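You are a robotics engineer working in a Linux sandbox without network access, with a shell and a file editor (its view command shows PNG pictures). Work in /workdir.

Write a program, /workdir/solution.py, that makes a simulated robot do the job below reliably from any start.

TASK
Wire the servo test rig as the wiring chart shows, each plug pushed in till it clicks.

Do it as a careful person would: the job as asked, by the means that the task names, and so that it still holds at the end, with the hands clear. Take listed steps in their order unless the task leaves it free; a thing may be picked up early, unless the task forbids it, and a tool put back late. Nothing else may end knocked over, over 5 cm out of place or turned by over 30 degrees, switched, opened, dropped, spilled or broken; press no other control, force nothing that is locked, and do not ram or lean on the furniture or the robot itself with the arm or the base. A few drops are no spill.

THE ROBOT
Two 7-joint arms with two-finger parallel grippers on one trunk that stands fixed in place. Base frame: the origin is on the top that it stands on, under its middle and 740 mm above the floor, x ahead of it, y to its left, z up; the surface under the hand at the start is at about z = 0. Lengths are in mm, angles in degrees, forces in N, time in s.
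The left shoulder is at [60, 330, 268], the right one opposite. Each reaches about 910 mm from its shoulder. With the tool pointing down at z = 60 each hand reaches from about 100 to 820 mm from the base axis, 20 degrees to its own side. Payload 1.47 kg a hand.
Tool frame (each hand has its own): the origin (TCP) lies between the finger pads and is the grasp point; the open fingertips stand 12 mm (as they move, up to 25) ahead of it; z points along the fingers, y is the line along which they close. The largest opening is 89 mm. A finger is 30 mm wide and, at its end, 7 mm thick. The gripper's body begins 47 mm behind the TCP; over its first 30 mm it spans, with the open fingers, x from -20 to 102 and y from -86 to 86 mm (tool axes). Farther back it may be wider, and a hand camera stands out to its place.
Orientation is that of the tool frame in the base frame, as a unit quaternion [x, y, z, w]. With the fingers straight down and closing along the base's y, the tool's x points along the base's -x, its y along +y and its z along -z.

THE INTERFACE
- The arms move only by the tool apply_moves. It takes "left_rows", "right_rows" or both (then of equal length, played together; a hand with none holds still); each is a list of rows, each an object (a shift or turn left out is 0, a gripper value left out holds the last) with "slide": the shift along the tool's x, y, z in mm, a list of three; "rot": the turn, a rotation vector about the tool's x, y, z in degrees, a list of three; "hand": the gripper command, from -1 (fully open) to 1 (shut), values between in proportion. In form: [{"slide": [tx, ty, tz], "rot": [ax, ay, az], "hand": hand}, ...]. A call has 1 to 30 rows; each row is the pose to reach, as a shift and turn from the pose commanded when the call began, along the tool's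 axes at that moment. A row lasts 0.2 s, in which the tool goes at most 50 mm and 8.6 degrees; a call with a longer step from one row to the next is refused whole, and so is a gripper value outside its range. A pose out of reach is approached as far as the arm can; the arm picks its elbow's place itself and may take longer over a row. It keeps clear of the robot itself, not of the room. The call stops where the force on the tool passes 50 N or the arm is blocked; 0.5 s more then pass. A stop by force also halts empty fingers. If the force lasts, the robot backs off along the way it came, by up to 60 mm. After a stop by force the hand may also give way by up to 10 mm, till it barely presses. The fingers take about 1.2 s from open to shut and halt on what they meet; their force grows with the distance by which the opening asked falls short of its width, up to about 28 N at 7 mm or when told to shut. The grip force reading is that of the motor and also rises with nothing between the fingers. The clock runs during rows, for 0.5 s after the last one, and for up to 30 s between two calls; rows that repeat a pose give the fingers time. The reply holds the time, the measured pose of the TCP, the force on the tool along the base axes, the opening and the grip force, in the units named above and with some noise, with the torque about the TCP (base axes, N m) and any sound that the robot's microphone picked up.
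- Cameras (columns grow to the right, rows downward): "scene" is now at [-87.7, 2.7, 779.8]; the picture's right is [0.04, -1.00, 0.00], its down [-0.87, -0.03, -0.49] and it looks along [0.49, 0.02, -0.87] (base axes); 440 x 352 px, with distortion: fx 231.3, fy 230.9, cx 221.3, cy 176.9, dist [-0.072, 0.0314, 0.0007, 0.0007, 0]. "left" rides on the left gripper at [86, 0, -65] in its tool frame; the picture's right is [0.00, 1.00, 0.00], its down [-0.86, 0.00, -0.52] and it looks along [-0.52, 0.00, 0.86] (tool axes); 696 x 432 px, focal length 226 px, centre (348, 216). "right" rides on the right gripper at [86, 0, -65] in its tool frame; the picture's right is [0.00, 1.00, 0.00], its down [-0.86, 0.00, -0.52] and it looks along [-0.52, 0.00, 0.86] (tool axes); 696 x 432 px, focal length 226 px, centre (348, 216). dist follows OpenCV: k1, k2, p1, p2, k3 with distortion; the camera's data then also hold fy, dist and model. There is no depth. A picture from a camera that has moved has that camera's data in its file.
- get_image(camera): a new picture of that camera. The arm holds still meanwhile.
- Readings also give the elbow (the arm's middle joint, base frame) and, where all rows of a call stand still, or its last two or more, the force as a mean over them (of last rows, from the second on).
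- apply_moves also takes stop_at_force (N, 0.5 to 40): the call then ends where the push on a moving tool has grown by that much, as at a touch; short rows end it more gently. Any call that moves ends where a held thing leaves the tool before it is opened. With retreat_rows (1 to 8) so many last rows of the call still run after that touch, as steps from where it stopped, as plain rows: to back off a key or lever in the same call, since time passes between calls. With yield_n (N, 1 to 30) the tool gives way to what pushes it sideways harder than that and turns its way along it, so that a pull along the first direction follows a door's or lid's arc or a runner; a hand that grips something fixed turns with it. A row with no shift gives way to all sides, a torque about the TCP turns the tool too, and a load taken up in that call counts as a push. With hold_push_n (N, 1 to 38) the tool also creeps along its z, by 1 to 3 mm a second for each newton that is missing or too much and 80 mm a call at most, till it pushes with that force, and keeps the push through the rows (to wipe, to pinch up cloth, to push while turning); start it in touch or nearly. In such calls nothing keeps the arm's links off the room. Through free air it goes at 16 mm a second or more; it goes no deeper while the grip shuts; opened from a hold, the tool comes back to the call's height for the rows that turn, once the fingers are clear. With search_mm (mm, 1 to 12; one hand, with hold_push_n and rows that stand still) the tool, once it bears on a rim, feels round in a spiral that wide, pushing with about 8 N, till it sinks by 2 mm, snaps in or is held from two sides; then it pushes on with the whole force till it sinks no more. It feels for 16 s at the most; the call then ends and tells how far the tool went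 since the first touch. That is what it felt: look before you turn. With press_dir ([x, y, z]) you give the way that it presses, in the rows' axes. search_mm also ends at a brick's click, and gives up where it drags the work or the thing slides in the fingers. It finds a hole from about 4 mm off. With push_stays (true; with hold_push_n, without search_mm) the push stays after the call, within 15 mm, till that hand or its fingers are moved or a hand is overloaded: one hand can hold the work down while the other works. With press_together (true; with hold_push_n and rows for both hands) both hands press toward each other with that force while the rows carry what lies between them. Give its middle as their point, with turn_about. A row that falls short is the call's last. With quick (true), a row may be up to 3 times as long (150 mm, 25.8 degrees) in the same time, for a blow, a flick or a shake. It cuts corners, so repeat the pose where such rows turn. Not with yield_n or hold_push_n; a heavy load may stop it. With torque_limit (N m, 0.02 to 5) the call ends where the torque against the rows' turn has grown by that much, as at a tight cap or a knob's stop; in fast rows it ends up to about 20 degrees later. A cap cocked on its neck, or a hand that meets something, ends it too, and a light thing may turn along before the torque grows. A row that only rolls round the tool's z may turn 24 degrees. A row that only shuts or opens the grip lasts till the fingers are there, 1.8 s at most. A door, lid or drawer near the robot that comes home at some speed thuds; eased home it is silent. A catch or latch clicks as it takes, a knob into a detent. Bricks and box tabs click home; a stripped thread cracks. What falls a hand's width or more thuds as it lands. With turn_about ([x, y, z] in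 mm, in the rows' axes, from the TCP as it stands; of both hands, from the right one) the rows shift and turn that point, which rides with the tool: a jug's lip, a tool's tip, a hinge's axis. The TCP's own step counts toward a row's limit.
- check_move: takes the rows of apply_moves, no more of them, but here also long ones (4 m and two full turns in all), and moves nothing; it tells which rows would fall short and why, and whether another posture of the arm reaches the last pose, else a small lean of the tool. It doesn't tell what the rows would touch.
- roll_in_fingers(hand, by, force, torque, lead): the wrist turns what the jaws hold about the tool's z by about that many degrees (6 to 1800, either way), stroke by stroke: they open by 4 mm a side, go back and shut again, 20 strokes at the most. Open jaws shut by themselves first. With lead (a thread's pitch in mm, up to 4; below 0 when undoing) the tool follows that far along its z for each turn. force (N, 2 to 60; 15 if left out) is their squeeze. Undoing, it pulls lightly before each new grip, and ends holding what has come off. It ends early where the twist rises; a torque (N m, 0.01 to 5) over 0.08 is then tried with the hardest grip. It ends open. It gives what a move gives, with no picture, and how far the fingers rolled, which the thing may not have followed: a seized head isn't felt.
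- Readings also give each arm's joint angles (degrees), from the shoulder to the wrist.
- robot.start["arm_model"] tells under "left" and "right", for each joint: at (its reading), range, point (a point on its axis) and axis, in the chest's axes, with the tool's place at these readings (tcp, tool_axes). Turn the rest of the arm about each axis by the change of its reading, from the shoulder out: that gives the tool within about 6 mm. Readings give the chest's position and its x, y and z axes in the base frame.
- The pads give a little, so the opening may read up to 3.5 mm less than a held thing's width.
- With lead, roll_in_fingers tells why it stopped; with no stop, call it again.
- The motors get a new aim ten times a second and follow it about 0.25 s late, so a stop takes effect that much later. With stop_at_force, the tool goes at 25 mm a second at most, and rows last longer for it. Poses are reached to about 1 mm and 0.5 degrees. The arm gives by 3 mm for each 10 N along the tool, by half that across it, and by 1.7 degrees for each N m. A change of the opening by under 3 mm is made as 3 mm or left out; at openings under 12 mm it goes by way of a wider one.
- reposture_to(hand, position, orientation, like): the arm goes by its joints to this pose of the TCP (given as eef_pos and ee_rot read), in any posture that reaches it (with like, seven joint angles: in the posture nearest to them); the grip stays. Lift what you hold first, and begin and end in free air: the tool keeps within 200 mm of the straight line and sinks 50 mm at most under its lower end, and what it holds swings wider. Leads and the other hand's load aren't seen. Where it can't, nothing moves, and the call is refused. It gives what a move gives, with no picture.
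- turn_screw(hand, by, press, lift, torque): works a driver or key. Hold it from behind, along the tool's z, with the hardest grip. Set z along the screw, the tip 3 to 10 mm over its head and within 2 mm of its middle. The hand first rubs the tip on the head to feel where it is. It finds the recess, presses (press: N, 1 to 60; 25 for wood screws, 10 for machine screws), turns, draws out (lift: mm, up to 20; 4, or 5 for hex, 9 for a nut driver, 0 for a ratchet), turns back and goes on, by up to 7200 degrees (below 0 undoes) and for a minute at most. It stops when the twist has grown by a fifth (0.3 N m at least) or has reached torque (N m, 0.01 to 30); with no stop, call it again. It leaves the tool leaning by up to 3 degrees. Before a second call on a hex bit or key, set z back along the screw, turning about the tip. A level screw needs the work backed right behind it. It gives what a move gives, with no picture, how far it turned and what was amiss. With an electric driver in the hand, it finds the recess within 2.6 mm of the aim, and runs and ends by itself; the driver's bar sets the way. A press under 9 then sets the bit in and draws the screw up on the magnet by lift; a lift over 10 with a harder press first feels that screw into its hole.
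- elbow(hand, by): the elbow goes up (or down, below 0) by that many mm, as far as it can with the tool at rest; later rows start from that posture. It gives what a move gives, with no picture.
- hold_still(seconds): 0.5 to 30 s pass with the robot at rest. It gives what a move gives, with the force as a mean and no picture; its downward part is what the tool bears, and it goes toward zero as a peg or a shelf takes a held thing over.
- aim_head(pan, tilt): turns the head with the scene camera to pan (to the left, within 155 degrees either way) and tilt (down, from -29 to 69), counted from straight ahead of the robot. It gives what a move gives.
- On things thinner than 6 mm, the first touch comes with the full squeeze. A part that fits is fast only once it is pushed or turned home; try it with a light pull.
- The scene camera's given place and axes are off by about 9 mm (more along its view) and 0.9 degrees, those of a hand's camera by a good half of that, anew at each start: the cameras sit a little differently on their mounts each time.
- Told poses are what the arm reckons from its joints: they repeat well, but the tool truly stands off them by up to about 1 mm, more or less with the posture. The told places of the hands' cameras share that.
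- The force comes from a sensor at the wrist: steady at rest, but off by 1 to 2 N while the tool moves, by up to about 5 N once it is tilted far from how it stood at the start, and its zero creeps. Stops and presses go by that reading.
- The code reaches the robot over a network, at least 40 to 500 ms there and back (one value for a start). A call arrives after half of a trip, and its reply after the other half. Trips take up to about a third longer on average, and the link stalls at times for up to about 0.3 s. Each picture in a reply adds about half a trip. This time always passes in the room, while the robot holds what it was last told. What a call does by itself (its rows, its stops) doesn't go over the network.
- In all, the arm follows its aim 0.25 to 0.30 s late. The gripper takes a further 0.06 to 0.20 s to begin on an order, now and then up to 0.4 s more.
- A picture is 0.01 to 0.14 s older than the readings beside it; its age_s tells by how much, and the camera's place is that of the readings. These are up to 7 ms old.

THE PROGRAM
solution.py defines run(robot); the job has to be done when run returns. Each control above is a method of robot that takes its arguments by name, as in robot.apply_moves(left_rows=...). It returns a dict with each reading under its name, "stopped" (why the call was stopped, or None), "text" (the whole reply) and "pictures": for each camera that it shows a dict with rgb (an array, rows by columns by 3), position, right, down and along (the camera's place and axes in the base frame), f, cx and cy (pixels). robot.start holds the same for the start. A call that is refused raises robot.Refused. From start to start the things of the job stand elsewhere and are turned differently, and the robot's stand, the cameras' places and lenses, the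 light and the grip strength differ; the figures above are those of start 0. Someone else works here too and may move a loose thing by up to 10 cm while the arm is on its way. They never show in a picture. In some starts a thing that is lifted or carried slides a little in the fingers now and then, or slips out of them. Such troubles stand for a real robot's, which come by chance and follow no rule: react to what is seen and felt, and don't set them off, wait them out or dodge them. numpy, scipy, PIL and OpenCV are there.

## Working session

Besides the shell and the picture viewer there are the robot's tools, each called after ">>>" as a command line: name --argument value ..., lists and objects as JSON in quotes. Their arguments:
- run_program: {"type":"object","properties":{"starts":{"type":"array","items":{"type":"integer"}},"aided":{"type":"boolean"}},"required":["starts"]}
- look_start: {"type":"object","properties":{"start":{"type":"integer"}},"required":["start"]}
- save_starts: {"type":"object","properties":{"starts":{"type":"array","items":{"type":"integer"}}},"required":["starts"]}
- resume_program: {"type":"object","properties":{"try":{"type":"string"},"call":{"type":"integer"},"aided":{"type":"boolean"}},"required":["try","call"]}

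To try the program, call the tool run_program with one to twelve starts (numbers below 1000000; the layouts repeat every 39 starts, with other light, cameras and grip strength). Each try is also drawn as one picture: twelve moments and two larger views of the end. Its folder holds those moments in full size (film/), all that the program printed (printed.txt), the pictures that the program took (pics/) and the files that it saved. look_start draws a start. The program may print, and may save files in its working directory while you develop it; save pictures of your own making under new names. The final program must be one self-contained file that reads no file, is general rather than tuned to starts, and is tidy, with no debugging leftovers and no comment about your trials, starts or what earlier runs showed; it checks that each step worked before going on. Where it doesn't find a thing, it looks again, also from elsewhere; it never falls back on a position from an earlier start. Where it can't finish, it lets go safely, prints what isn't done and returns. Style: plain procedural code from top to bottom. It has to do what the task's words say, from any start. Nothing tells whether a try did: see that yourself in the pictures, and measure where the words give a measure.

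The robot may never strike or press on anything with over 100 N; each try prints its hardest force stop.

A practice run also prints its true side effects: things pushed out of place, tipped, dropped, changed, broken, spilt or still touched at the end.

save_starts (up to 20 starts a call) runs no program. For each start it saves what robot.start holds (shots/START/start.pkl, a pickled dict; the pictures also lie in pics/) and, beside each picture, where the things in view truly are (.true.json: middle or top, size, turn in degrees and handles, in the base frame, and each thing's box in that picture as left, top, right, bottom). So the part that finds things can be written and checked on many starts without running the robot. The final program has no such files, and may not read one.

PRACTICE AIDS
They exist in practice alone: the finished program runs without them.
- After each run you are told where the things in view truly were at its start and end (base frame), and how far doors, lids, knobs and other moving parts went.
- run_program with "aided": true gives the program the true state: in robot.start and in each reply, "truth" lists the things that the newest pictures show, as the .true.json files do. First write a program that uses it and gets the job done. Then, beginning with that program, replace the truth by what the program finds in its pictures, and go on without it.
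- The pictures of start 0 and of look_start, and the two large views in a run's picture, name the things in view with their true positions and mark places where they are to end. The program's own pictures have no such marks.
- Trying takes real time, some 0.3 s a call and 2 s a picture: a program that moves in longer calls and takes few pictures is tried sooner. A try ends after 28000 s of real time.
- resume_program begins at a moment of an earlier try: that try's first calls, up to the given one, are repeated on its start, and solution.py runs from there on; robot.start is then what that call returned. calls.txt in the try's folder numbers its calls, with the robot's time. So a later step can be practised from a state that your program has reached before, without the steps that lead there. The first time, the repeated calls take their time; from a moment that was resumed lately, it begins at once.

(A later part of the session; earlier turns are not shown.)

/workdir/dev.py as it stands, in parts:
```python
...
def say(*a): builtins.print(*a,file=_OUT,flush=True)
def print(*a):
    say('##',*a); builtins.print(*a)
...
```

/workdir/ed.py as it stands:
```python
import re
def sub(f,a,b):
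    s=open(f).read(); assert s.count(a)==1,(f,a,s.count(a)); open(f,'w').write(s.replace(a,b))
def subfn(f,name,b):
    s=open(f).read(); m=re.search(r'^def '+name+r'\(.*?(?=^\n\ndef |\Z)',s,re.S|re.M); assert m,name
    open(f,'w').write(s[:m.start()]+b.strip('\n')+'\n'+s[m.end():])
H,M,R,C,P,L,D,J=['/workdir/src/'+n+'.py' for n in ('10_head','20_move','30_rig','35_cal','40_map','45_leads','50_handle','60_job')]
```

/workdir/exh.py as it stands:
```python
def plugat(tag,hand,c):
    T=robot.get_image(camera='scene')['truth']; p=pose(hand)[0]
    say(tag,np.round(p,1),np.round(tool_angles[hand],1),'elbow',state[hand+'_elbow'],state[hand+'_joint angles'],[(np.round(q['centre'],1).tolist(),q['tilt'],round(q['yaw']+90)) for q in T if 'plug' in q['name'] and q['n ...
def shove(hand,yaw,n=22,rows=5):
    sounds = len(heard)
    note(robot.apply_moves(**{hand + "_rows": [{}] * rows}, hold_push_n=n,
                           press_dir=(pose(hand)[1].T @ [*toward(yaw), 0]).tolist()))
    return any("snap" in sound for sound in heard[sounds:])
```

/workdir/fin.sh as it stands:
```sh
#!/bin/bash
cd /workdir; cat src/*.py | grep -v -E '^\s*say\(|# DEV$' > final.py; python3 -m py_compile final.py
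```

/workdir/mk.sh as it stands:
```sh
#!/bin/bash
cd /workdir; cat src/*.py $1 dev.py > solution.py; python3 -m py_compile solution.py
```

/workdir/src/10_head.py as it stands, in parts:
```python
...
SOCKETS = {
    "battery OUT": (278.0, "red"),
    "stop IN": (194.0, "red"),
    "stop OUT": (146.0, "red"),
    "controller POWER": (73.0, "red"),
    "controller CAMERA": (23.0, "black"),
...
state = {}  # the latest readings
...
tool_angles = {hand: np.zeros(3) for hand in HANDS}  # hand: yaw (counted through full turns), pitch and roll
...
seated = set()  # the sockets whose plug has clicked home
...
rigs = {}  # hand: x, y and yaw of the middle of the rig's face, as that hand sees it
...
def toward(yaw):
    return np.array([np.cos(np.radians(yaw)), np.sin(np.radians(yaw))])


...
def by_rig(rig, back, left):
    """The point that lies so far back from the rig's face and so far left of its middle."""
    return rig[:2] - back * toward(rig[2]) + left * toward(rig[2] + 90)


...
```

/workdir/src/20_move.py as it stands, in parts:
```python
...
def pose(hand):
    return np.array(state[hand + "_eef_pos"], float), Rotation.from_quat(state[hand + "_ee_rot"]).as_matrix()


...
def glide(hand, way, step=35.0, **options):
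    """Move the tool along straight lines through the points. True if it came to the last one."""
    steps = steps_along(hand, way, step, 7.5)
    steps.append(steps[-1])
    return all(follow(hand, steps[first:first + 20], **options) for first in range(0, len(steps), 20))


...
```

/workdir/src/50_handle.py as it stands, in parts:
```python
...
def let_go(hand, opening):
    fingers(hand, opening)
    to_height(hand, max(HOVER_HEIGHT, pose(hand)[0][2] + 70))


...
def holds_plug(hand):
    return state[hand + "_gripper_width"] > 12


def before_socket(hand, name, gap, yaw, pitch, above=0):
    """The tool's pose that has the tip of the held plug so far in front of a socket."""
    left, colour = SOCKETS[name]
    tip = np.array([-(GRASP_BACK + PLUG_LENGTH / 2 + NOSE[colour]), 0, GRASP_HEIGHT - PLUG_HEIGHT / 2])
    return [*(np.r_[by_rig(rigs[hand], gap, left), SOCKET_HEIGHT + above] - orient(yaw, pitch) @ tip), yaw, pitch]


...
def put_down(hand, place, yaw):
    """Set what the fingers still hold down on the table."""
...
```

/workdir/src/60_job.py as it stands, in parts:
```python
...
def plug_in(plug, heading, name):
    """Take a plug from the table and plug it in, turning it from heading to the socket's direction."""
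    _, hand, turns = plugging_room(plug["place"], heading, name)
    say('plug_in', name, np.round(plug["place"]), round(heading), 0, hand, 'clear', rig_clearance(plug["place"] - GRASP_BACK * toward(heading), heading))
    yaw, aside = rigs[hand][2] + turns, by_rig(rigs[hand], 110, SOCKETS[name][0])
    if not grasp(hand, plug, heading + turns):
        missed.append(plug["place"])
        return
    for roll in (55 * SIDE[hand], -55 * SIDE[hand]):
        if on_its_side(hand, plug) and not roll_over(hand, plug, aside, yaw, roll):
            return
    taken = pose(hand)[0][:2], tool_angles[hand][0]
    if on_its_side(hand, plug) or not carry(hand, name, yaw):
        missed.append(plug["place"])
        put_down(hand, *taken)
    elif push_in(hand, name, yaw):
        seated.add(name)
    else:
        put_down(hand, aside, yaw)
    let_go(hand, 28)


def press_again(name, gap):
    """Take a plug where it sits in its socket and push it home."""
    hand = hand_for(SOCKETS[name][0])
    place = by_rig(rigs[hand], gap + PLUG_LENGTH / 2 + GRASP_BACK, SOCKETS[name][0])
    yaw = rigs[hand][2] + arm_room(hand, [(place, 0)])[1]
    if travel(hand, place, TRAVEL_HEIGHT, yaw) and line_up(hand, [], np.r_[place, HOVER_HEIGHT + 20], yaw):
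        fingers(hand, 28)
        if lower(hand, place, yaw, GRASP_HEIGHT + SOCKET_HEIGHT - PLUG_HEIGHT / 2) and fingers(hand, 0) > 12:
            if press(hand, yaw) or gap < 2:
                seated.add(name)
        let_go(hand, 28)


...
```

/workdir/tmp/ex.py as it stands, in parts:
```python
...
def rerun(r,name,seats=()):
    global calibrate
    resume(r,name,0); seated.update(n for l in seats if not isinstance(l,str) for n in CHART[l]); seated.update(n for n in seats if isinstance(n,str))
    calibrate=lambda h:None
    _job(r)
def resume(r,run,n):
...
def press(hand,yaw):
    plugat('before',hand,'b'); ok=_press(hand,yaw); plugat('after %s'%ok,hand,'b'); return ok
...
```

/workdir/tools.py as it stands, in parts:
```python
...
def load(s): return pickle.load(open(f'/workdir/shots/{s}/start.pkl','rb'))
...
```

>>> resume_program --try "059_start3028" --call 618 --aided true

```text
start 3028: the program ran to its end; ended at 1171 s after 42 calls; force stops 0; side effects: none; picture: runs/066_start3028/film.png
truly, at the start (base frame, mm): power lead middle [241.0, 31.0, 3.0]; power plug middle [348.0, 30.0, 7.0], turned -113.0 degrees; power plug middle [317.0, -44.0, 7.0], turned -113.0 degrees; bus lead middle [256.0, 139.0, 3.0]; bus plug middle [357.0, 179.0, 7.0], turned -90.0 degrees; bus plug middle [357.0, 99.0, 7.0], turned -90.0 degrees; camera lead middle [244.0, -198.0, 4.0]; camera plug middle [346.0, -229.0, 7.0], turned -126.0 degrees; camera plug middle [297.0, -291.0, 7.0], turned -131.0 degrees; power lead middle [288.0, 240.0, 3.0]; power plug middle [356.0, 322.0, 7.0], turned -62.0 degrees; power plug middle [394.0, 252.0, 7.0], turned -62.0 degrees; bus lead middle [232.0, -137.0, 4.0]; bus plug middle [329.0, -91.0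, 7.0], turned -85.0 degrees; bus plug middle [336.0, -169.0, 7.0], turned -88.0 degrees; wiring chart middle [626.0, -5.0, 133.0], turned -92.0 degrees
truly, at the end (base frame, mm): power lead middle [332.0, 110.0, 19.0]; power plug middle [429.0, 146.0, 36.0], turned -90.0 degrees; power plug middle [429.0, 73.0, 36.0], turned -90.0 degrees; bus lead middle [334.0, -97.0, 20.0]; bus plug middle [430.0, -27.0, 36.0], turned -90.0 degrees; bus plug middle [430.0, -168.0, 36.0], turned -90.0 degrees; camera lead middle [334.0, -40.0, 22.0]; camera plug middle [428.0, -101.0, 36.0], turned 90.0 degrees; camera plug middle [428.0, 23.0, 36.0], turned 90.0 degrees; power lead middle [332.0, 236.0, 19.0]; power plug middle [429.0, 278.0, 36.0], turned -90.0 degrees; power plug middle [429.0, 194.0, 36.0], turned -90.0 degrees; bus lead middle [302.0, -273.0, 20.0]; bus plug middle [430.0, -212.0, 37.0], turned -90.0 degrees; bus plug middle [319.0, -417.0, 7.0], turned -154.0 degrees; spare wheel middle [360.0, -770.0, 13.0], turned 40.0 degrees
```

```bash
cd /workdir; cut -c1-300 runs/066_start3028/log.txt | grep -v 'PIC\|hop<'
```

```text
1 fingers<let_go r 330.0 -210.1 38.7 yaw 13 F 0.4 0.3 0.1 w 28.1 0.1 j 49 -27 -162 t 1106.8  
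2 follow<glide<to_height<let_go r 329.3 -210.8 110.0 yaw 13 F 0.0 0.2 0.0 w 28.1 0.0 j 46 -24 -159 t 1108.2  
3 follow<glide<to_height<hop r 329.4 -209.9 190.1 yaw 13 F -0.2 0.2 -0.2 w 28.1 0.1 j 46 -20 -158 t 1109.7  
6 fingers<grasp r 326.0 -198.3 110.3 yaw 14 F 0.3 0.3 0.0 w 28.1 0.0 j 47 -22 -158 t 1113.3  
9 follow<glide<lower<grasp r 326.6 -196.9 80.1 yaw 20 F -0.2 0.3 -0.2 w 28.1 0.1 j 49 -25 -164 t 1116.2  
10 follow<glide<lower<grasp r 325.8 -197.9 29.6 yaw 20 F 0.1 0.3 -0.1 w 28.1 0.1 j 52 -27 -168 t 1119.0  
11 fingers<grasp r 327.3 -198.0 29.9 yaw 20 F 0.3 0.4 0.1 w 17.2 27.9 j 52 -27 -168 t 1120.4  
True
held [ 327.3 -198.    29.9] [20.1  0.2 -0. ] elbow [86.0, -336.2, 564.0] [51.7, -6.7, -27.4, 164.0, -8.5, 22.0, -167.7] [([330.0, -196.0, 11.0], 104, 20)]
13 follow<glide<line_up<carry r 382.1 -213.2 84.4 yaw 0 F -0.1 0.1 -0.3 w 17.2 28.2 j 46 -27 -154 t 1122.9  
14 follow<glide r 408.6 -212.8 52.5 yaw 0 pitch -4.0 F -0.2 0.3 -0.2 w 17.2 28.1 j 47 -29 -165 t 1124.5  
before [ 408.6 -212.8   52.5] [-0.2 -4.  -0.2] elbow [120.9, -301.1, 558.1] [47.4, 3.2, -28.9, 146.4, 4.6, 34.8, -165.2] [([410.0, -212.0, 33.0], 100, 0)]
16 press<press r 425.1 -212.8 53.6 yaw 0 pitch -10.3 F -2.0 -1.0 -0.5 w 16.8 27.3 j 44 -27 -171 t 1133.5  ['[5.9, 0.2, 2.6]', 'sank']
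after False [ 425.1 -212.8   53.6] [ -0.2 -10.3  -0.1] elbow [144.9, -282.0, 548.8] [43.8, 9.5, -27.1, 137.3, 10.2, 44.6, -170.9] [([424.0, -212.0, 35.0], 94, 0)]
18 fingers<let_go r 425.0 -212.9 53.7 yaw 0 pitch -10.3 F -1.2 -0.5 -0.1 w 27.6 0.0 j 44 -27 -171 t 1134.8  
19 follow<glide<to_height<let_go r 424.5 -213.1 123.8 yaw 0 pitch -10.3 F 0.2 0.4 -0.1 w 28.1 0.2 j 44 -27 -165 t 1136.0  
free [ 424.5 -213.1  123.8] [ -0.2 -10.3  -0.1] elbow [108.0, -316.9, 562.0] [43.8, -0.7, -27.4, 134.5, 3.0, 56.0, -165.2] [([424.0, -212.0, 35.0], 93, 0)]
free [('b', [430, -27, 36], 90, 0, [29.0, 43.0]), ('b', [430, -168, 36], 89, 0, [29.0, 44.0]), ('b', [424, -212, 35], 93, 0, [26.0, 43.0]), ('b', [319, -417, 7], 90, -63, [0.0, 14.0])]
22 follow<glide<to_height<hop r 425.0 -212.8 190.5 yaw 0 pitch -10.3 F 0.3 0.3 -0.1 w 28.1 0.1 j 43 -26 -162 t 1137.4  
25 fingers<view<plug_gaps<check_line r 432.8 -249.9 190.1 yaw 0 F 0.1 0.4 -0.3 w 88.8 0.1 j 23 -10 -165 t 1141.7  
gaps {'shoulder OUT': np.float64(6.5), 'elbow IN': None}
30 follow<glide<line_up<press_again r 418.4 -213.6 129.1 yaw 0 F 0.1 0.0 0.0 w 88.8 0.1 j 26 -8 -162 t 1146.9  
31 fingers<press_again<check_line r 418.6 -213.2 129.1 yaw 0 F 0.1 0.0 -0.5 w 28.1 0.1 j 26 -8 -161 t 1148.8  
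32 follow<glide<lower<press_again r 417.8 -213.9 109.2 yaw 0 F 0.2 0.5 -0.1 w 28.1 0.1 j 26 -8 -160 t 1149.8  
33 follow<glide<lower<press_again r 418.6 -212.7 59.3 yaw 0 F 0.3 0.3 -0.1 w 28.1 0.1 j 26 -8 -162 t 1152.6  
34 fingers<press_again<check_line r 418.5 -213.0 59.3 yaw 0 F 0.1 -1.2 0.1 w 17.2 28.3 j 26 -8 -162 t 1154.0  
before [ 418.5 -213.    59.3] [-0.1 -0.2 -0. ] elbow [116.0, -311.0, 559.9] [25.8, 1.3, -7.7, 147.7, 0.4, 31.3, -162.1] [([424.0, -212.0, 35.0], 93, 0)]
36 press<press<press_again<check_line r 427.0 -212.9 61.6 yaw 0 pitch -5.8 F -2.8 -0.1 -0.3 w 16.8 28.2 j 24 -7 -166 t 1163.6  ['[8.4, -0.1, 2.4]', 'heard: snap', 'sank']
after True [ 427.  -212.9   61.6] [ 0.2 -5.8 -0.1] elbow [133.0, -304.0, 554.9] [24.4, 5.0, -7.3, 141.0, 3.5, 39.6, -165.9] [([430.0, -212.0, 37.0], 88, 0)]
38 fingers<let_go<press_again<check_line r 427.4 -212.2 62.3 yaw 0 pitch -5.7 F -1.8 2.0 -0.1 w 27.6 0.0 j 24 -7 -166 t 1164.9  
39 follow<glide<to_height<let_go r 426.9 -212.7 131.6 yaw 0 pitch -5.8 F 0.1 0.3 -0.3 w 28.1 0.1 j 24 -7 -164 t 1166.3  
{'shoulder OUT'}
40 follow<glide<to_height<hop r 426.7 -212.4 190.0 yaw 0 pitch -5.8 F 0.0 0.3 -0.4 w 28.1 0.1 j 24 -7 -163 t 1167.5  
```

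```bash
cd /workdir; grep -h '^gaps' runs/05[059]*/log.txt | grep -o 'float64([-0-9.]*)' | sort | uniq -c | sort -k2 | tr '\n' ' '; python3 - <<'E'
exec(open('ed.py').read())
subfn(D,'push_in','''def back_off(hand, yaw):
    glide(hand, [[*(pose(hand)[0] - [*(22 * toward(yaw)), 0]), *tool_angles[hand]]], step=8)


def push_in(hand, name, yaw):
    """Push the held plug in till it clicks. True if it is in the socket, even if it has jammed short of the click.

    The push tips the hand forward, so it begins leaning back. A plug that sits tilted in the fingers stops early;
    the height at which its tip has found the hole tells how to lean for the next push.
    """
    pitch, lift = 5, 0
    for _ in range(4):
        way = [before_socket(hand, name, gap, yaw, pitch, lift + above) for gap, above in ((20, 6), (10, 0), (4, 0))]
        if not (glide(hand, way, step=15) and holds_plug(hand)):
            return False
        if press(hand, yaw):
            seated.add(name)
            return True
        print(f"No click yet at {name}.")
        depth, _, rise = pose(hand)[0] - before_socket(hand, name, 0, yaw, tool_angles[hand][1])[:3]
        say('depth', round(depth, 1), 'rise', round(rise, 1))
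        if depth > 8.5:
            return True
        lift = np.clip(rise if depth > 4 else lift - 4, -11, 4)
        pitch = np.clip(pitch + 7 if lift > 1.3 else min(pitch - 4, 5 + 1.4 * lift), -3, 19)
        back_off(hand, yaw)
    return False
''')
sub(J,'''    elif push_in(hand, name, yaw):
        seated.add(name)
    else:
        put_down(hand, aside, yaw)
''','''    elif not push_in(hand, name, yaw):
        put_down(hand, aside, yaw)
''')
sub(J,'''                seated.add(name)
        let_go(hand, 28)
''','''                seated.add(name)
            else:
                back_off(hand, yaw)
                put_down(hand, by_rig(rigs[hand], 110, SOCKETS[name][0]), yaw)
        let_go(hand, 28)
''')
sub(J,'''"""Take a plug where it sits in its socket and push it home."""''','''"""Take a plug where it sits in its socket and push it home, or else draw it out for a new try."""''')
E
python3 - <<'E'
import pickle,numpy as np
rows=pickle.load(open('/workdir/tmp/press.pkl','rb'))
def nom(p,nose): 
    L=18+nose; a=np.radians(p); return np.array([-L*np.cos(a)-23*np.sin(a), 23*np.cos(a)-L*np.sin(a)])
N={'b':10.5,'s':10.5}
for r in rows:
    if not r['click'] and r['run']>='030' and abs(r['d'][0])<30 and r['run'][9:] not in ('3028','3031') and r['name']:
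        nose=14 if r['name'].split()[0] in('shoulder','elbow') or 'BUS' in r['name'] else 9.5 if 'CAMERA' in r['name'] or 'USB' in r['name'] else 10.5
        a=np.array([r['dx']-4,r['dz']])+nom(r['p0'],nose)-nom(r['p1'],nose)
        i=rows.index(r); nx=rows[i+1]
        print(r['run'],r['n'],r['name'],r['p0'],r['p1'],r['d'],'depth,rise',np.round(a,1),'next',(nx['p0'],nx['click']) if nx['k']>0 else '')
E
```

```text
     53 float64(-0.5)       6 float64(-1.0)       3 float64(-1.5)     157 float64(0.0)     243 float64(0.5)      75 float64(1.0)       3 float64(1.5) 030_start1023 327 stop OUT 5.2 2.1 [2.2, 0.2, 3.8] depth,rise [7.3 2.6] next (1.1, False)
030_start1023 333 stop OUT 1.1 -5.9 [4.2, 0.3, 6.1] depth,rise [6.5 2.1] next (10.1, False)
030_start1023 339 stop OUT 10.1 6.0 [4.6, -0.4, 6.4] depth,rise [8.8 2.4] next 
034_start1053 631 battery OUT 5.2 -4.8 [11.4, 0.1, -3.1] depth,rise [ 9.9 -8.4] next (1.0, False)
034_start1053 637 battery OUT 1.0 -4.1 [5.0, -0.5, -5.0] depth,rise [11.2 -9.6] next (10.4, False)
034_start1053 643 battery OUT 10.4 6.2 [5.6, 0.1, -9.6] depth,rise [ 13.5 -13.2] next 
034_start1053 822 battery OUT 5.0 1.1 [5.8, -0.1, 2.1] depth,rise [6.5 0.9] next (1.3, True)
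034_start1053 1109 controller POWER 5.3 3.9 [2.1, -2.6, 7.7] depth,rise [9.1 5.5] next (0.0, False)
034_start1053 1115 controller POWER 0.0 0.0 [1.6, -1.3, 8.1] depth,rise [9.3 7.3] next (9.9, False)
034_start1053 1121 controller POWER 9.9 8.8 [2.6, -0.9, 9.1] depth,rise [8.8 8.1] next 
034_start1089 193 battery OUT 5.2 0.0 [2.9, 0.0, -4.6] depth,rise [ 5.9 -9.7] next (1.0, False)
034_start1089 199 battery OUT 1.0 -3.3 [2.6, -0.2, -5.4] depth,rise [ 5.3 -9.2] next (9.8, False)
034_start1089 205 battery OUT 9.8 8.9 [2.2, 0.2, -6.0] depth,rise [ 7.6 -7.6] next 
034_start1089 714 camera USB 4.8 0.0 [4.8, -0.1, 3.6] depth,rise [5.9 1. ] next (1.1, False)
034_start1089 720 camera USB 1.1 -8.1 [4.5, -1.0, 3.6] depth,rise [4.8 0.4] next (10.3, True)
037_start1096 949 controller CAMERA 5.2 -1.1 [4.5, 0.1, 7.3] depth,rise [-1.1  2.9] next (1.0, False)
037_start1096 955 controller CAMERA 1.0 -6.9 [5.5, -0.1, 9.0] depth,rise [0.2 4.4] next (10.3, False)
037_start1096 961 controller CAMERA 10.3 5.1 [4.7, 0.7, 6.6] depth,rise [-0.   2.7] next 
037_start1114 592 controller BUS 4.9 2.9 [6.3, -0.1, 2.3] depth,rise [8.6 0.9] next (1.0, False)
037_start1114 598 controller BUS 1.0 -6.1 [5.2, 0.3, 2.2] depth,rise [ 7.7 -0.7] next (9.9, True)
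039_start1109 300 stop OUT 4.9 0.0 [3.3, 0.8, 3.3] depth,rise [7.1 0.8] next (1.0, False)
039_start1109 306 stop OUT 1.0 -7.6 [3.7, 0.6, 4.2] depth,rise [ 7.7 -0.2] next (10.2, False)
039_start1109 312 stop OUT 10.2 4.8 [3.7, 0.7, 3.4] depth,rise [8.3 0.8] next 
040_start1117 326 controller CAMERA 5.3 -1.8 [3.0, 1.6, 3.1] depth,rise [ 1.6 -1.4] next (1.3, True)
040_start1119 326 controller CAMERA 5.2 2.2 [3.5, -0.1, 1.7] depth,rise [4.1 0.4] next (1.0, True)
040_start1146 258 stop OUT 5.3 2.6 [5.6, 0.3, 3.6] depth,rise [6.7 2.1] next (1.0, False)
040_start1146 264 stop OUT 1.0 -6.3 [5.5, 1.9, 4.4] depth,rise [5.3 1.3] next (10.2, True)
041_start1122 280 battery OUT 5.3 3.2 [-0.3, 8.9, 7.5] depth,rise [2.1 7. ] next (0.9, True)
041_start1127 417 controller BUS 4.9 -4.7 [10.6, -0.3, 4.7] depth,rise [ 8.4 -3.1] next (0.9, True)
041_start1159 216 stop IN 4.8 1.0 [7.9, 0.3, 2.2] depth,rise [8.2 0.3] next (0.0, True)
049_start2177 289 stop IN 5.3 1.0 [3.5, -0.9, -5.1] depth,rise [ 6.8 -9.2] next (0.8, False)
049_start2177 295 stop IN 0.8 -7.4 [7.2, 0.8, -3.1] depth,rise [ 8.9 -8.5] next (9.8, False)
049_start2177 301 stop IN 9.8 2.5 [9.1, 0.6, -10.3] depth,rise [ 12.2 -16.8] next 
050_start2184 510 shoulder OUT 5.2 2.5 [6.5, -0.7, 3.3] depth,rise [8.5 1.9] next (0.0, False)
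050_start2184 516 shoulder OUT 0.0 -2.1 [5.6, -0.4, 2.7] depth,rise [8.8 1.4] next (10.0, True)
050_start2216 210 stop IN 5.0 2.1 [5.8, 0.3, 2.5] depth,rise [ 6.  -0.2] next (1.0, True)
050_start2217 256 stop IN 5.0 4.2 [3.1, -0.1, 0.6] depth,rise [5.3 0.3] next (1.1, True)
055_start3018 245 stop OUT 5.0 0.0 [5.7, -0.8, 4.3] depth,rise [5.7 1.2] next (1.4, False)
055_start3018 248 stop OUT 1.4 -5.9 [4.0, -0.8, 4.5] depth,rise [3.9 1.6] next (10.1, True)
055_start3020 643 shoulder IN 4.8 4.4 [0.1, 0.0, 0.7] depth,rise [ 8.9 -0.6] next (0.9, False)
055_start3020 646 shoulder IN 0.9 0.8 [0.0, -0.1, 0.6] depth,rise [ 8.3 -1.1] next (10.0, False)
055_start3020 649 shoulder IN 10.0 10.0 [0.0, -0.4, 0.8] depth,rise [10.3  0. ] next 
055_start3020 741 controller BUS 4.9 -0.8 [6.2, -0.9, 6.4] depth,rise [11.4  3.5] next (1.1, False)
055_start3020 744 controller BUS 1.1 -4.7 [5.8, 0.4, 6.2] depth,rise [10.8  2.6] next (10.3, False)
055_start3020 747 controller BUS 10.3 7.9 [6.0, -0.8, 7.0] depth,rise [12.5  5.1] next 
055_start3020 772 controller BUS 4.7 0.0 [6.1, -0.5, 5.8] depth,rise [9.5 2.7] next (1.1, False)
055_start3020 775 controller BUS 1.1 -5.0 [5.2, 0.3, 6.0] depth,rise [7.4 2.5] next (10.1, False)
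055_start3020 778 controller BUS 10.1 8.1 [6.6, -0.1, 5.2] depth,rise [10.2  4.3] next 
055_start3020 825 controller BUS 5.2 1.8 [5.4, 0.3, 5.7] depth,rise [9.  3.6] next (1.1, False)
055_start3020 828 controller BUS 1.1 -5.7 [5.7, 1.4, 6.9] depth,rise [8.5 3. ] next (9.9, False)
055_start3020 831 controller BUS 9.9 7.2 [6.8, -0.7, 6.6] depth,rise [10.4  5.1] next 
055_start3020 856 controller BUS 5.0 2.3 [5.3, 0.1, 5.2] depth,rise [6.6 2.7] next (1.0, False)
055_start3020 859 controller BUS 1.0 -7.3 [6.1, -0.5, 6.7] depth,rise [6.  2.3] next (9.9, False)
055_start3020 862 controller BUS 9.9 8.0 [6.4, -0.4, 5.4] depth,rise [8.  4.2] next 
055_start3020 887 controller BUS 5.0 2.5 [5.3, 0.4, 5.6] depth,rise [8.  3.4] next (1.0, False)
055_start3020 890 controller BUS 1.0 -6.6 [6.2, 0.7, 7.8] depth,rise [6.2 3.4] next (10.0, False)
055_start3020 893 controller BUS 10.0 7.7 [6.7, -0.9, 6.0] depth,rise [9.1 4.4] next 
055_start3020 936 controller BUS 4.7 1.3 [5.7, 0.5, 5.7] depth,rise [8.5 3.2] next (1.1, False)
055_start3020 939 controller BUS 1.1 -5.0 [5.7, -0.2, 6.1] depth,rise [8.4 2.7] next (10.0, False)
055_start3020 942 controller BUS 10.0 8.1 [6.8, -0.1, 5.0] depth,rise [10.   3.7] next 
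055_start3020 967 controller BUS 4.9 3.0 [5.1, -1.0, 3.2] depth,rise [8.2 2. ] next (1.1, False)
055_start3020 970 controller BUS 1.1 -6.2 [5.9, -0.4, 5.7] depth,rise [6.1 2. ] next (9.9, False)
055_start3020 973 controller BUS 9.9 8.3 [6.7, -0.2, 4.6] depth,rise [8.1 3.3] next 
055_start3020 998 controller BUS 5.0 2.2 [5.6, -0.1, 5.4] depth,rise [7.6 3.4] next (1.1, False)
055_start3020 1001 controller BUS 1.1 -5.3 [5.7, -1.6, 6.5] depth,rise [6.5 3. ] next (10.0, False)
055_start3020 1004 controller BUS 10.0 8.0 [6.8, 0.0, 5.1] depth,rise [9.3 4. ] next 
```

```bash
cd /workdir; python3 - <<'E'
exec(open('ed.py').read())
subfn(D,'push_in','''def push_in(hand, name, yaw):
    """Push the held plug in till it clicks. True if it is in the socket, even if it has jammed short of the click.

    The push tips the hand forward, so it begins leaning back. A plug that sits tilted in the fingers stops early;
    the height at which its tip has found the hole tells how to lean for the next push.
    """
    pitch, rise, tried = 5, 0, []
    while pitch is not None:
        way = [before_socket(hand, name, gap, yaw, pitch, np.clip(rise, -11, 4) + above)
               for gap, above in ((20, 6), (10, 0), (4, 0))]
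        if not (glide(hand, way, step=15) and holds_plug(hand)):
            return False
        if press(hand, yaw):
            seated.add(name)
            return True
        print(f"No click yet at {name}.")
        offset = pose(hand)[0] - before_socket(hand, name, 0, yaw, tool_angles[hand][1])[:3]
        depth, rise = offset[::2] if "sank" in state["text"] else (0, rise - 4)
        say('depth', round(depth, 1), 'rise', round(rise, 1))
        tried.append(pitch)
        leans = (12, 19) if rise > 1.3 else (-3,) if rise < -5 else (1, 12)
        pitch = next((lean for lean in leans if lean not in tried), None)
        if depth > (7.5 if pitch is None else 13):
            return True
        back_off(hand, yaw)
    return False
''')
E
cat ex9.py; cat > ex17.py <<'E'
def run(r):
    resume(r,'059_start3028',0)
    let_go('right',28)
    rerun(r,'059_start3028',[0,1,2,3])
E
sed -i 's/^    resume(r,name,0); seated/    if robot is None: resume(r,name,0)\n    seated/; s/^    _job(r)/    st=r.start; r.start={k:v for k,v in state.items()}; _job(r)/' exr.py; head -8 exr.py;  cat exr.py exh.py ex17.py > tmp/ex.py; ./mk.sh tmp/ex.py
```

```text
def run(r): rerun(r,'055_start3020')
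_job=run
def rerun(r,name,seats=()):
    global calibrate
    if robot is None: resume(r,name,0)
    seated.update(n for l in seats if not isinstance(l,str) for n in CHART[l]); seated.update(n for n in seats if isinstance(n,str))
    calibrate=lambda h:None
    st=r.start; r.start={k:v for k,v in state.items()}; _job(r)
def resume(r,run,n):
```

>>> resume_program --try "059_start3028" --call 618

```text
start 3028: the program ran to its end; ended at 1383 s after 153 calls; force stops 0; side effects: none; picture: runs/067_start3028/film.png
truly, at the start (base frame, mm): power lead middle [241.0, 31.0, 3.0]; power plug middle [348.0, 30.0, 7.0], turned -113.0 degrees; power plug middle [317.0, -44.0, 7.0], turned -113.0 degrees; bus lead middle [256.0, 139.0, 3.0]; bus plug middle [357.0, 179.0, 7.0], turned -90.0 degrees; bus plug middle [357.0, 99.0, 7.0], turned -90.0 degrees; camera lead middle [244.0, -198.0, 4.0]; camera plug middle [346.0, -229.0, 7.0], turned -126.0 degrees; camera plug middle [297.0, -291.0, 7.0], turned -131.0 degrees; power lead middle [288.0, 240.0, 3.0]; power plug middle [356.0, 322.0, 7.0], turned -62.0 degrees; power plug middle [394.0, 252.0, 7.0], turned -62.0 degrees; bus lead middle [232.0, -137.0, 4.0]; bus plug middle [329.0, -91.0, 7.0], turned -85.0 degrees; bus plug middle [336.0, -169.0, 7.0], turned -88.0 degrees; wiring chart middle [626.0, -5.0, 133.0], turned -92.0 degrees
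truly, at the end (base frame, mm): power lead middle [332.0, 110.0, 19.0]; power plug middle [429.0, 146.0, 36.0], turned -90.0 degrees; power plug middle [429.0, 73.0, 36.0], turned -90.0 degrees; bus lead middle [334.0, -97.0, 20.0]; bus plug middle [430.0, -27.0, 36.0], turned -90.0 degrees; bus plug middle [430.0, -168.0, 36.0], turned -90.0 degrees; camera lead middle [334.0, -40.0, 22.0]; camera plug middle [428.0, -101.0, 36.0], turned 90.0 degrees; camera plug middle [428.0, 23.0, 36.0], turned 90.0 degrees; power lead middle [332.0, 236.0, 19.0]; power plug middle [429.0, 278.0, 36.0], turned -90.0 degrees; power plug middle [429.0, 194.0, 36.0], turned -90.0 degrees; bus lead middle [330.0, -250.0, 33.0]; bus plug middle [430.0, -212.0, 36.0], turned -90.0 degrees; bus plug middle [430.0, -285.0, 36.0], turned -90.0 degrees; spare wheel middle [360.0, -770.0, 13.0], turned 40.0 degrees
No click yet at shoulder OUT.
No click yet at shoulder OUT.
All ten plugs have clicked home.
```

```bash
cd /workdir; cut -c1-220 runs/067_start3028/log.txt | grep -E '^[a-z#]|press'
```

```text
survey {'yellow': [2]}
free left -45 [203.08825079 -90.97189215] -5
free right 38 [ 247.31248345 -616.0378092 ] -5
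pinch yellow 24 right -17 [ 236. -236.] -157 [ 182. -585.] -138
close 1.14 [-0.2  0.5  3. ]
survey {'yellow': [2]}
plug_in shoulder OUT [ 272. -545.] 12 0 right clear 168.52773726312822
83 press<push_in<plug_in<first_end r 419.6 -213.0 51.1 yaw 0 pitch -1.3 F -0.6 -0.1 0.0 w 16.8 27.7 j -76 96 156 t 1264.8  ['[5.4, 1.0, -4.0]', 'sank']
## No click yet at shoulder OUT.
depth 8.2 rise -8.6
86 press<push_in<plug_in<first_end r 425.1 -212.6 54.8 yaw 0 pitch -10.0 F -2.6 0.5 1.1 w 16.8 28.5 j -86 100 159 t 1274.2  ['[6.6, 0.0, 3.2]', 'sank']
## No click yet at shoulder OUT.
depth 9.7 rise -9.4
gaps {'shoulder OUT': np.float64(6.5), 'elbow IN': None}
95 reposture<hop<travel<press_again r 418.3 -213.5 189.6 yaw -6 F 0.1 0.3 -0.3 w 88.8 0.1 j 24 -6 -153 t 1290.5  
97 follow<glide<line_up<press_again r 418.5 -213.9 129.9 yaw 0 F 0.0 0.0 -0.1 w 88.8 0.0 j 26 -8 -160 t 1293.3  
98 fingers<press_again<check_line<wire r 418.4 -213.9 129.9 yaw 0 F -0.1 0.0 -0.2 w 28.4 0.1 j 26 -8 -160 t 1294.9  
99 follow<glide<lower<press_again r 417.9 -213.5 109.1 yaw 0 F 0.0 0.2 -0.3 w 28.4 0.1 j 26 -8 -161 t 1295.9  
100 follow<glide<lower<press_again r 419.1 -213.3 59.0 yaw 0 F -0.1 0.1 -0.2 w 28.4 0.0 j 26 -8 -162 t 1298.7  
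101 fingers<press_again<check_line<wire r 419.0 -213.2 59.0 yaw 0 F -0.3 0.3 0.0 w 17.2 27.9 j 26 -8 -162 t 1300.1  
102 press<press_again<check_line<wire r 427.5 -212.2 61.3 yaw 0 pitch -4.6 F -1.4 -0.3 0.1 w 16.8 27.9 j 25 -7 -162 t 1308.7  ['[8.2, 1.1, 2.0]', 'heard: snap', 'sank']
103 fingers<let_go<press_again<check_line r 427.6 -212.2 61.3 yaw 0 pitch -4.6 F 0.0 0.2 -0.2 w 28.1 0.1 j 25 -7 -162 t 1310.0  
tail 4
plug_in elbow IN [ 295. -405.] -70 0 right clear 83.86858390655642
122 press<push_in<plug_in<second_end r 426.1 -286.4 60.0 yaw 0 pitch -1.9 F -1.6 -0.4 0.7 w 17.2 27.9 j 98 -94 -145 t 1343.6  ['[14.2, 0.2, 4.3]', 'heard: snap', 'sank']
gaps {'shoulder OUT': np.float64(0.5), 'elbow IN': np.float64(1.0)}
gaps {'shoulder OUT': np.float64(0.5), 'elbow IN': np.float64(1.0)}
gaps {'controller BUS': np.float64(-0.5), 'shoulder IN': np.float64(0.5)}
gaps {'controller CAMERA': np.float64(0.0), 'camera USB': np.float64(0.5)}
gaps {'stop OUT': np.float64(0.5), 'controller POWER': np.float64(0.5)}
gaps {'battery OUT': np.float64(0.0), 'stop IN': np.float64(0.5)}
## All ten plugs have clicked home.
```

```bash
cd /workdir; cp -r src tmp/src_068; ./fin.sh; cp final.py tmp/final_068.py; awk 'length>120' final.py | head; wc -l final.py; ./mk.sh
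```

```text
1229 final.py
```

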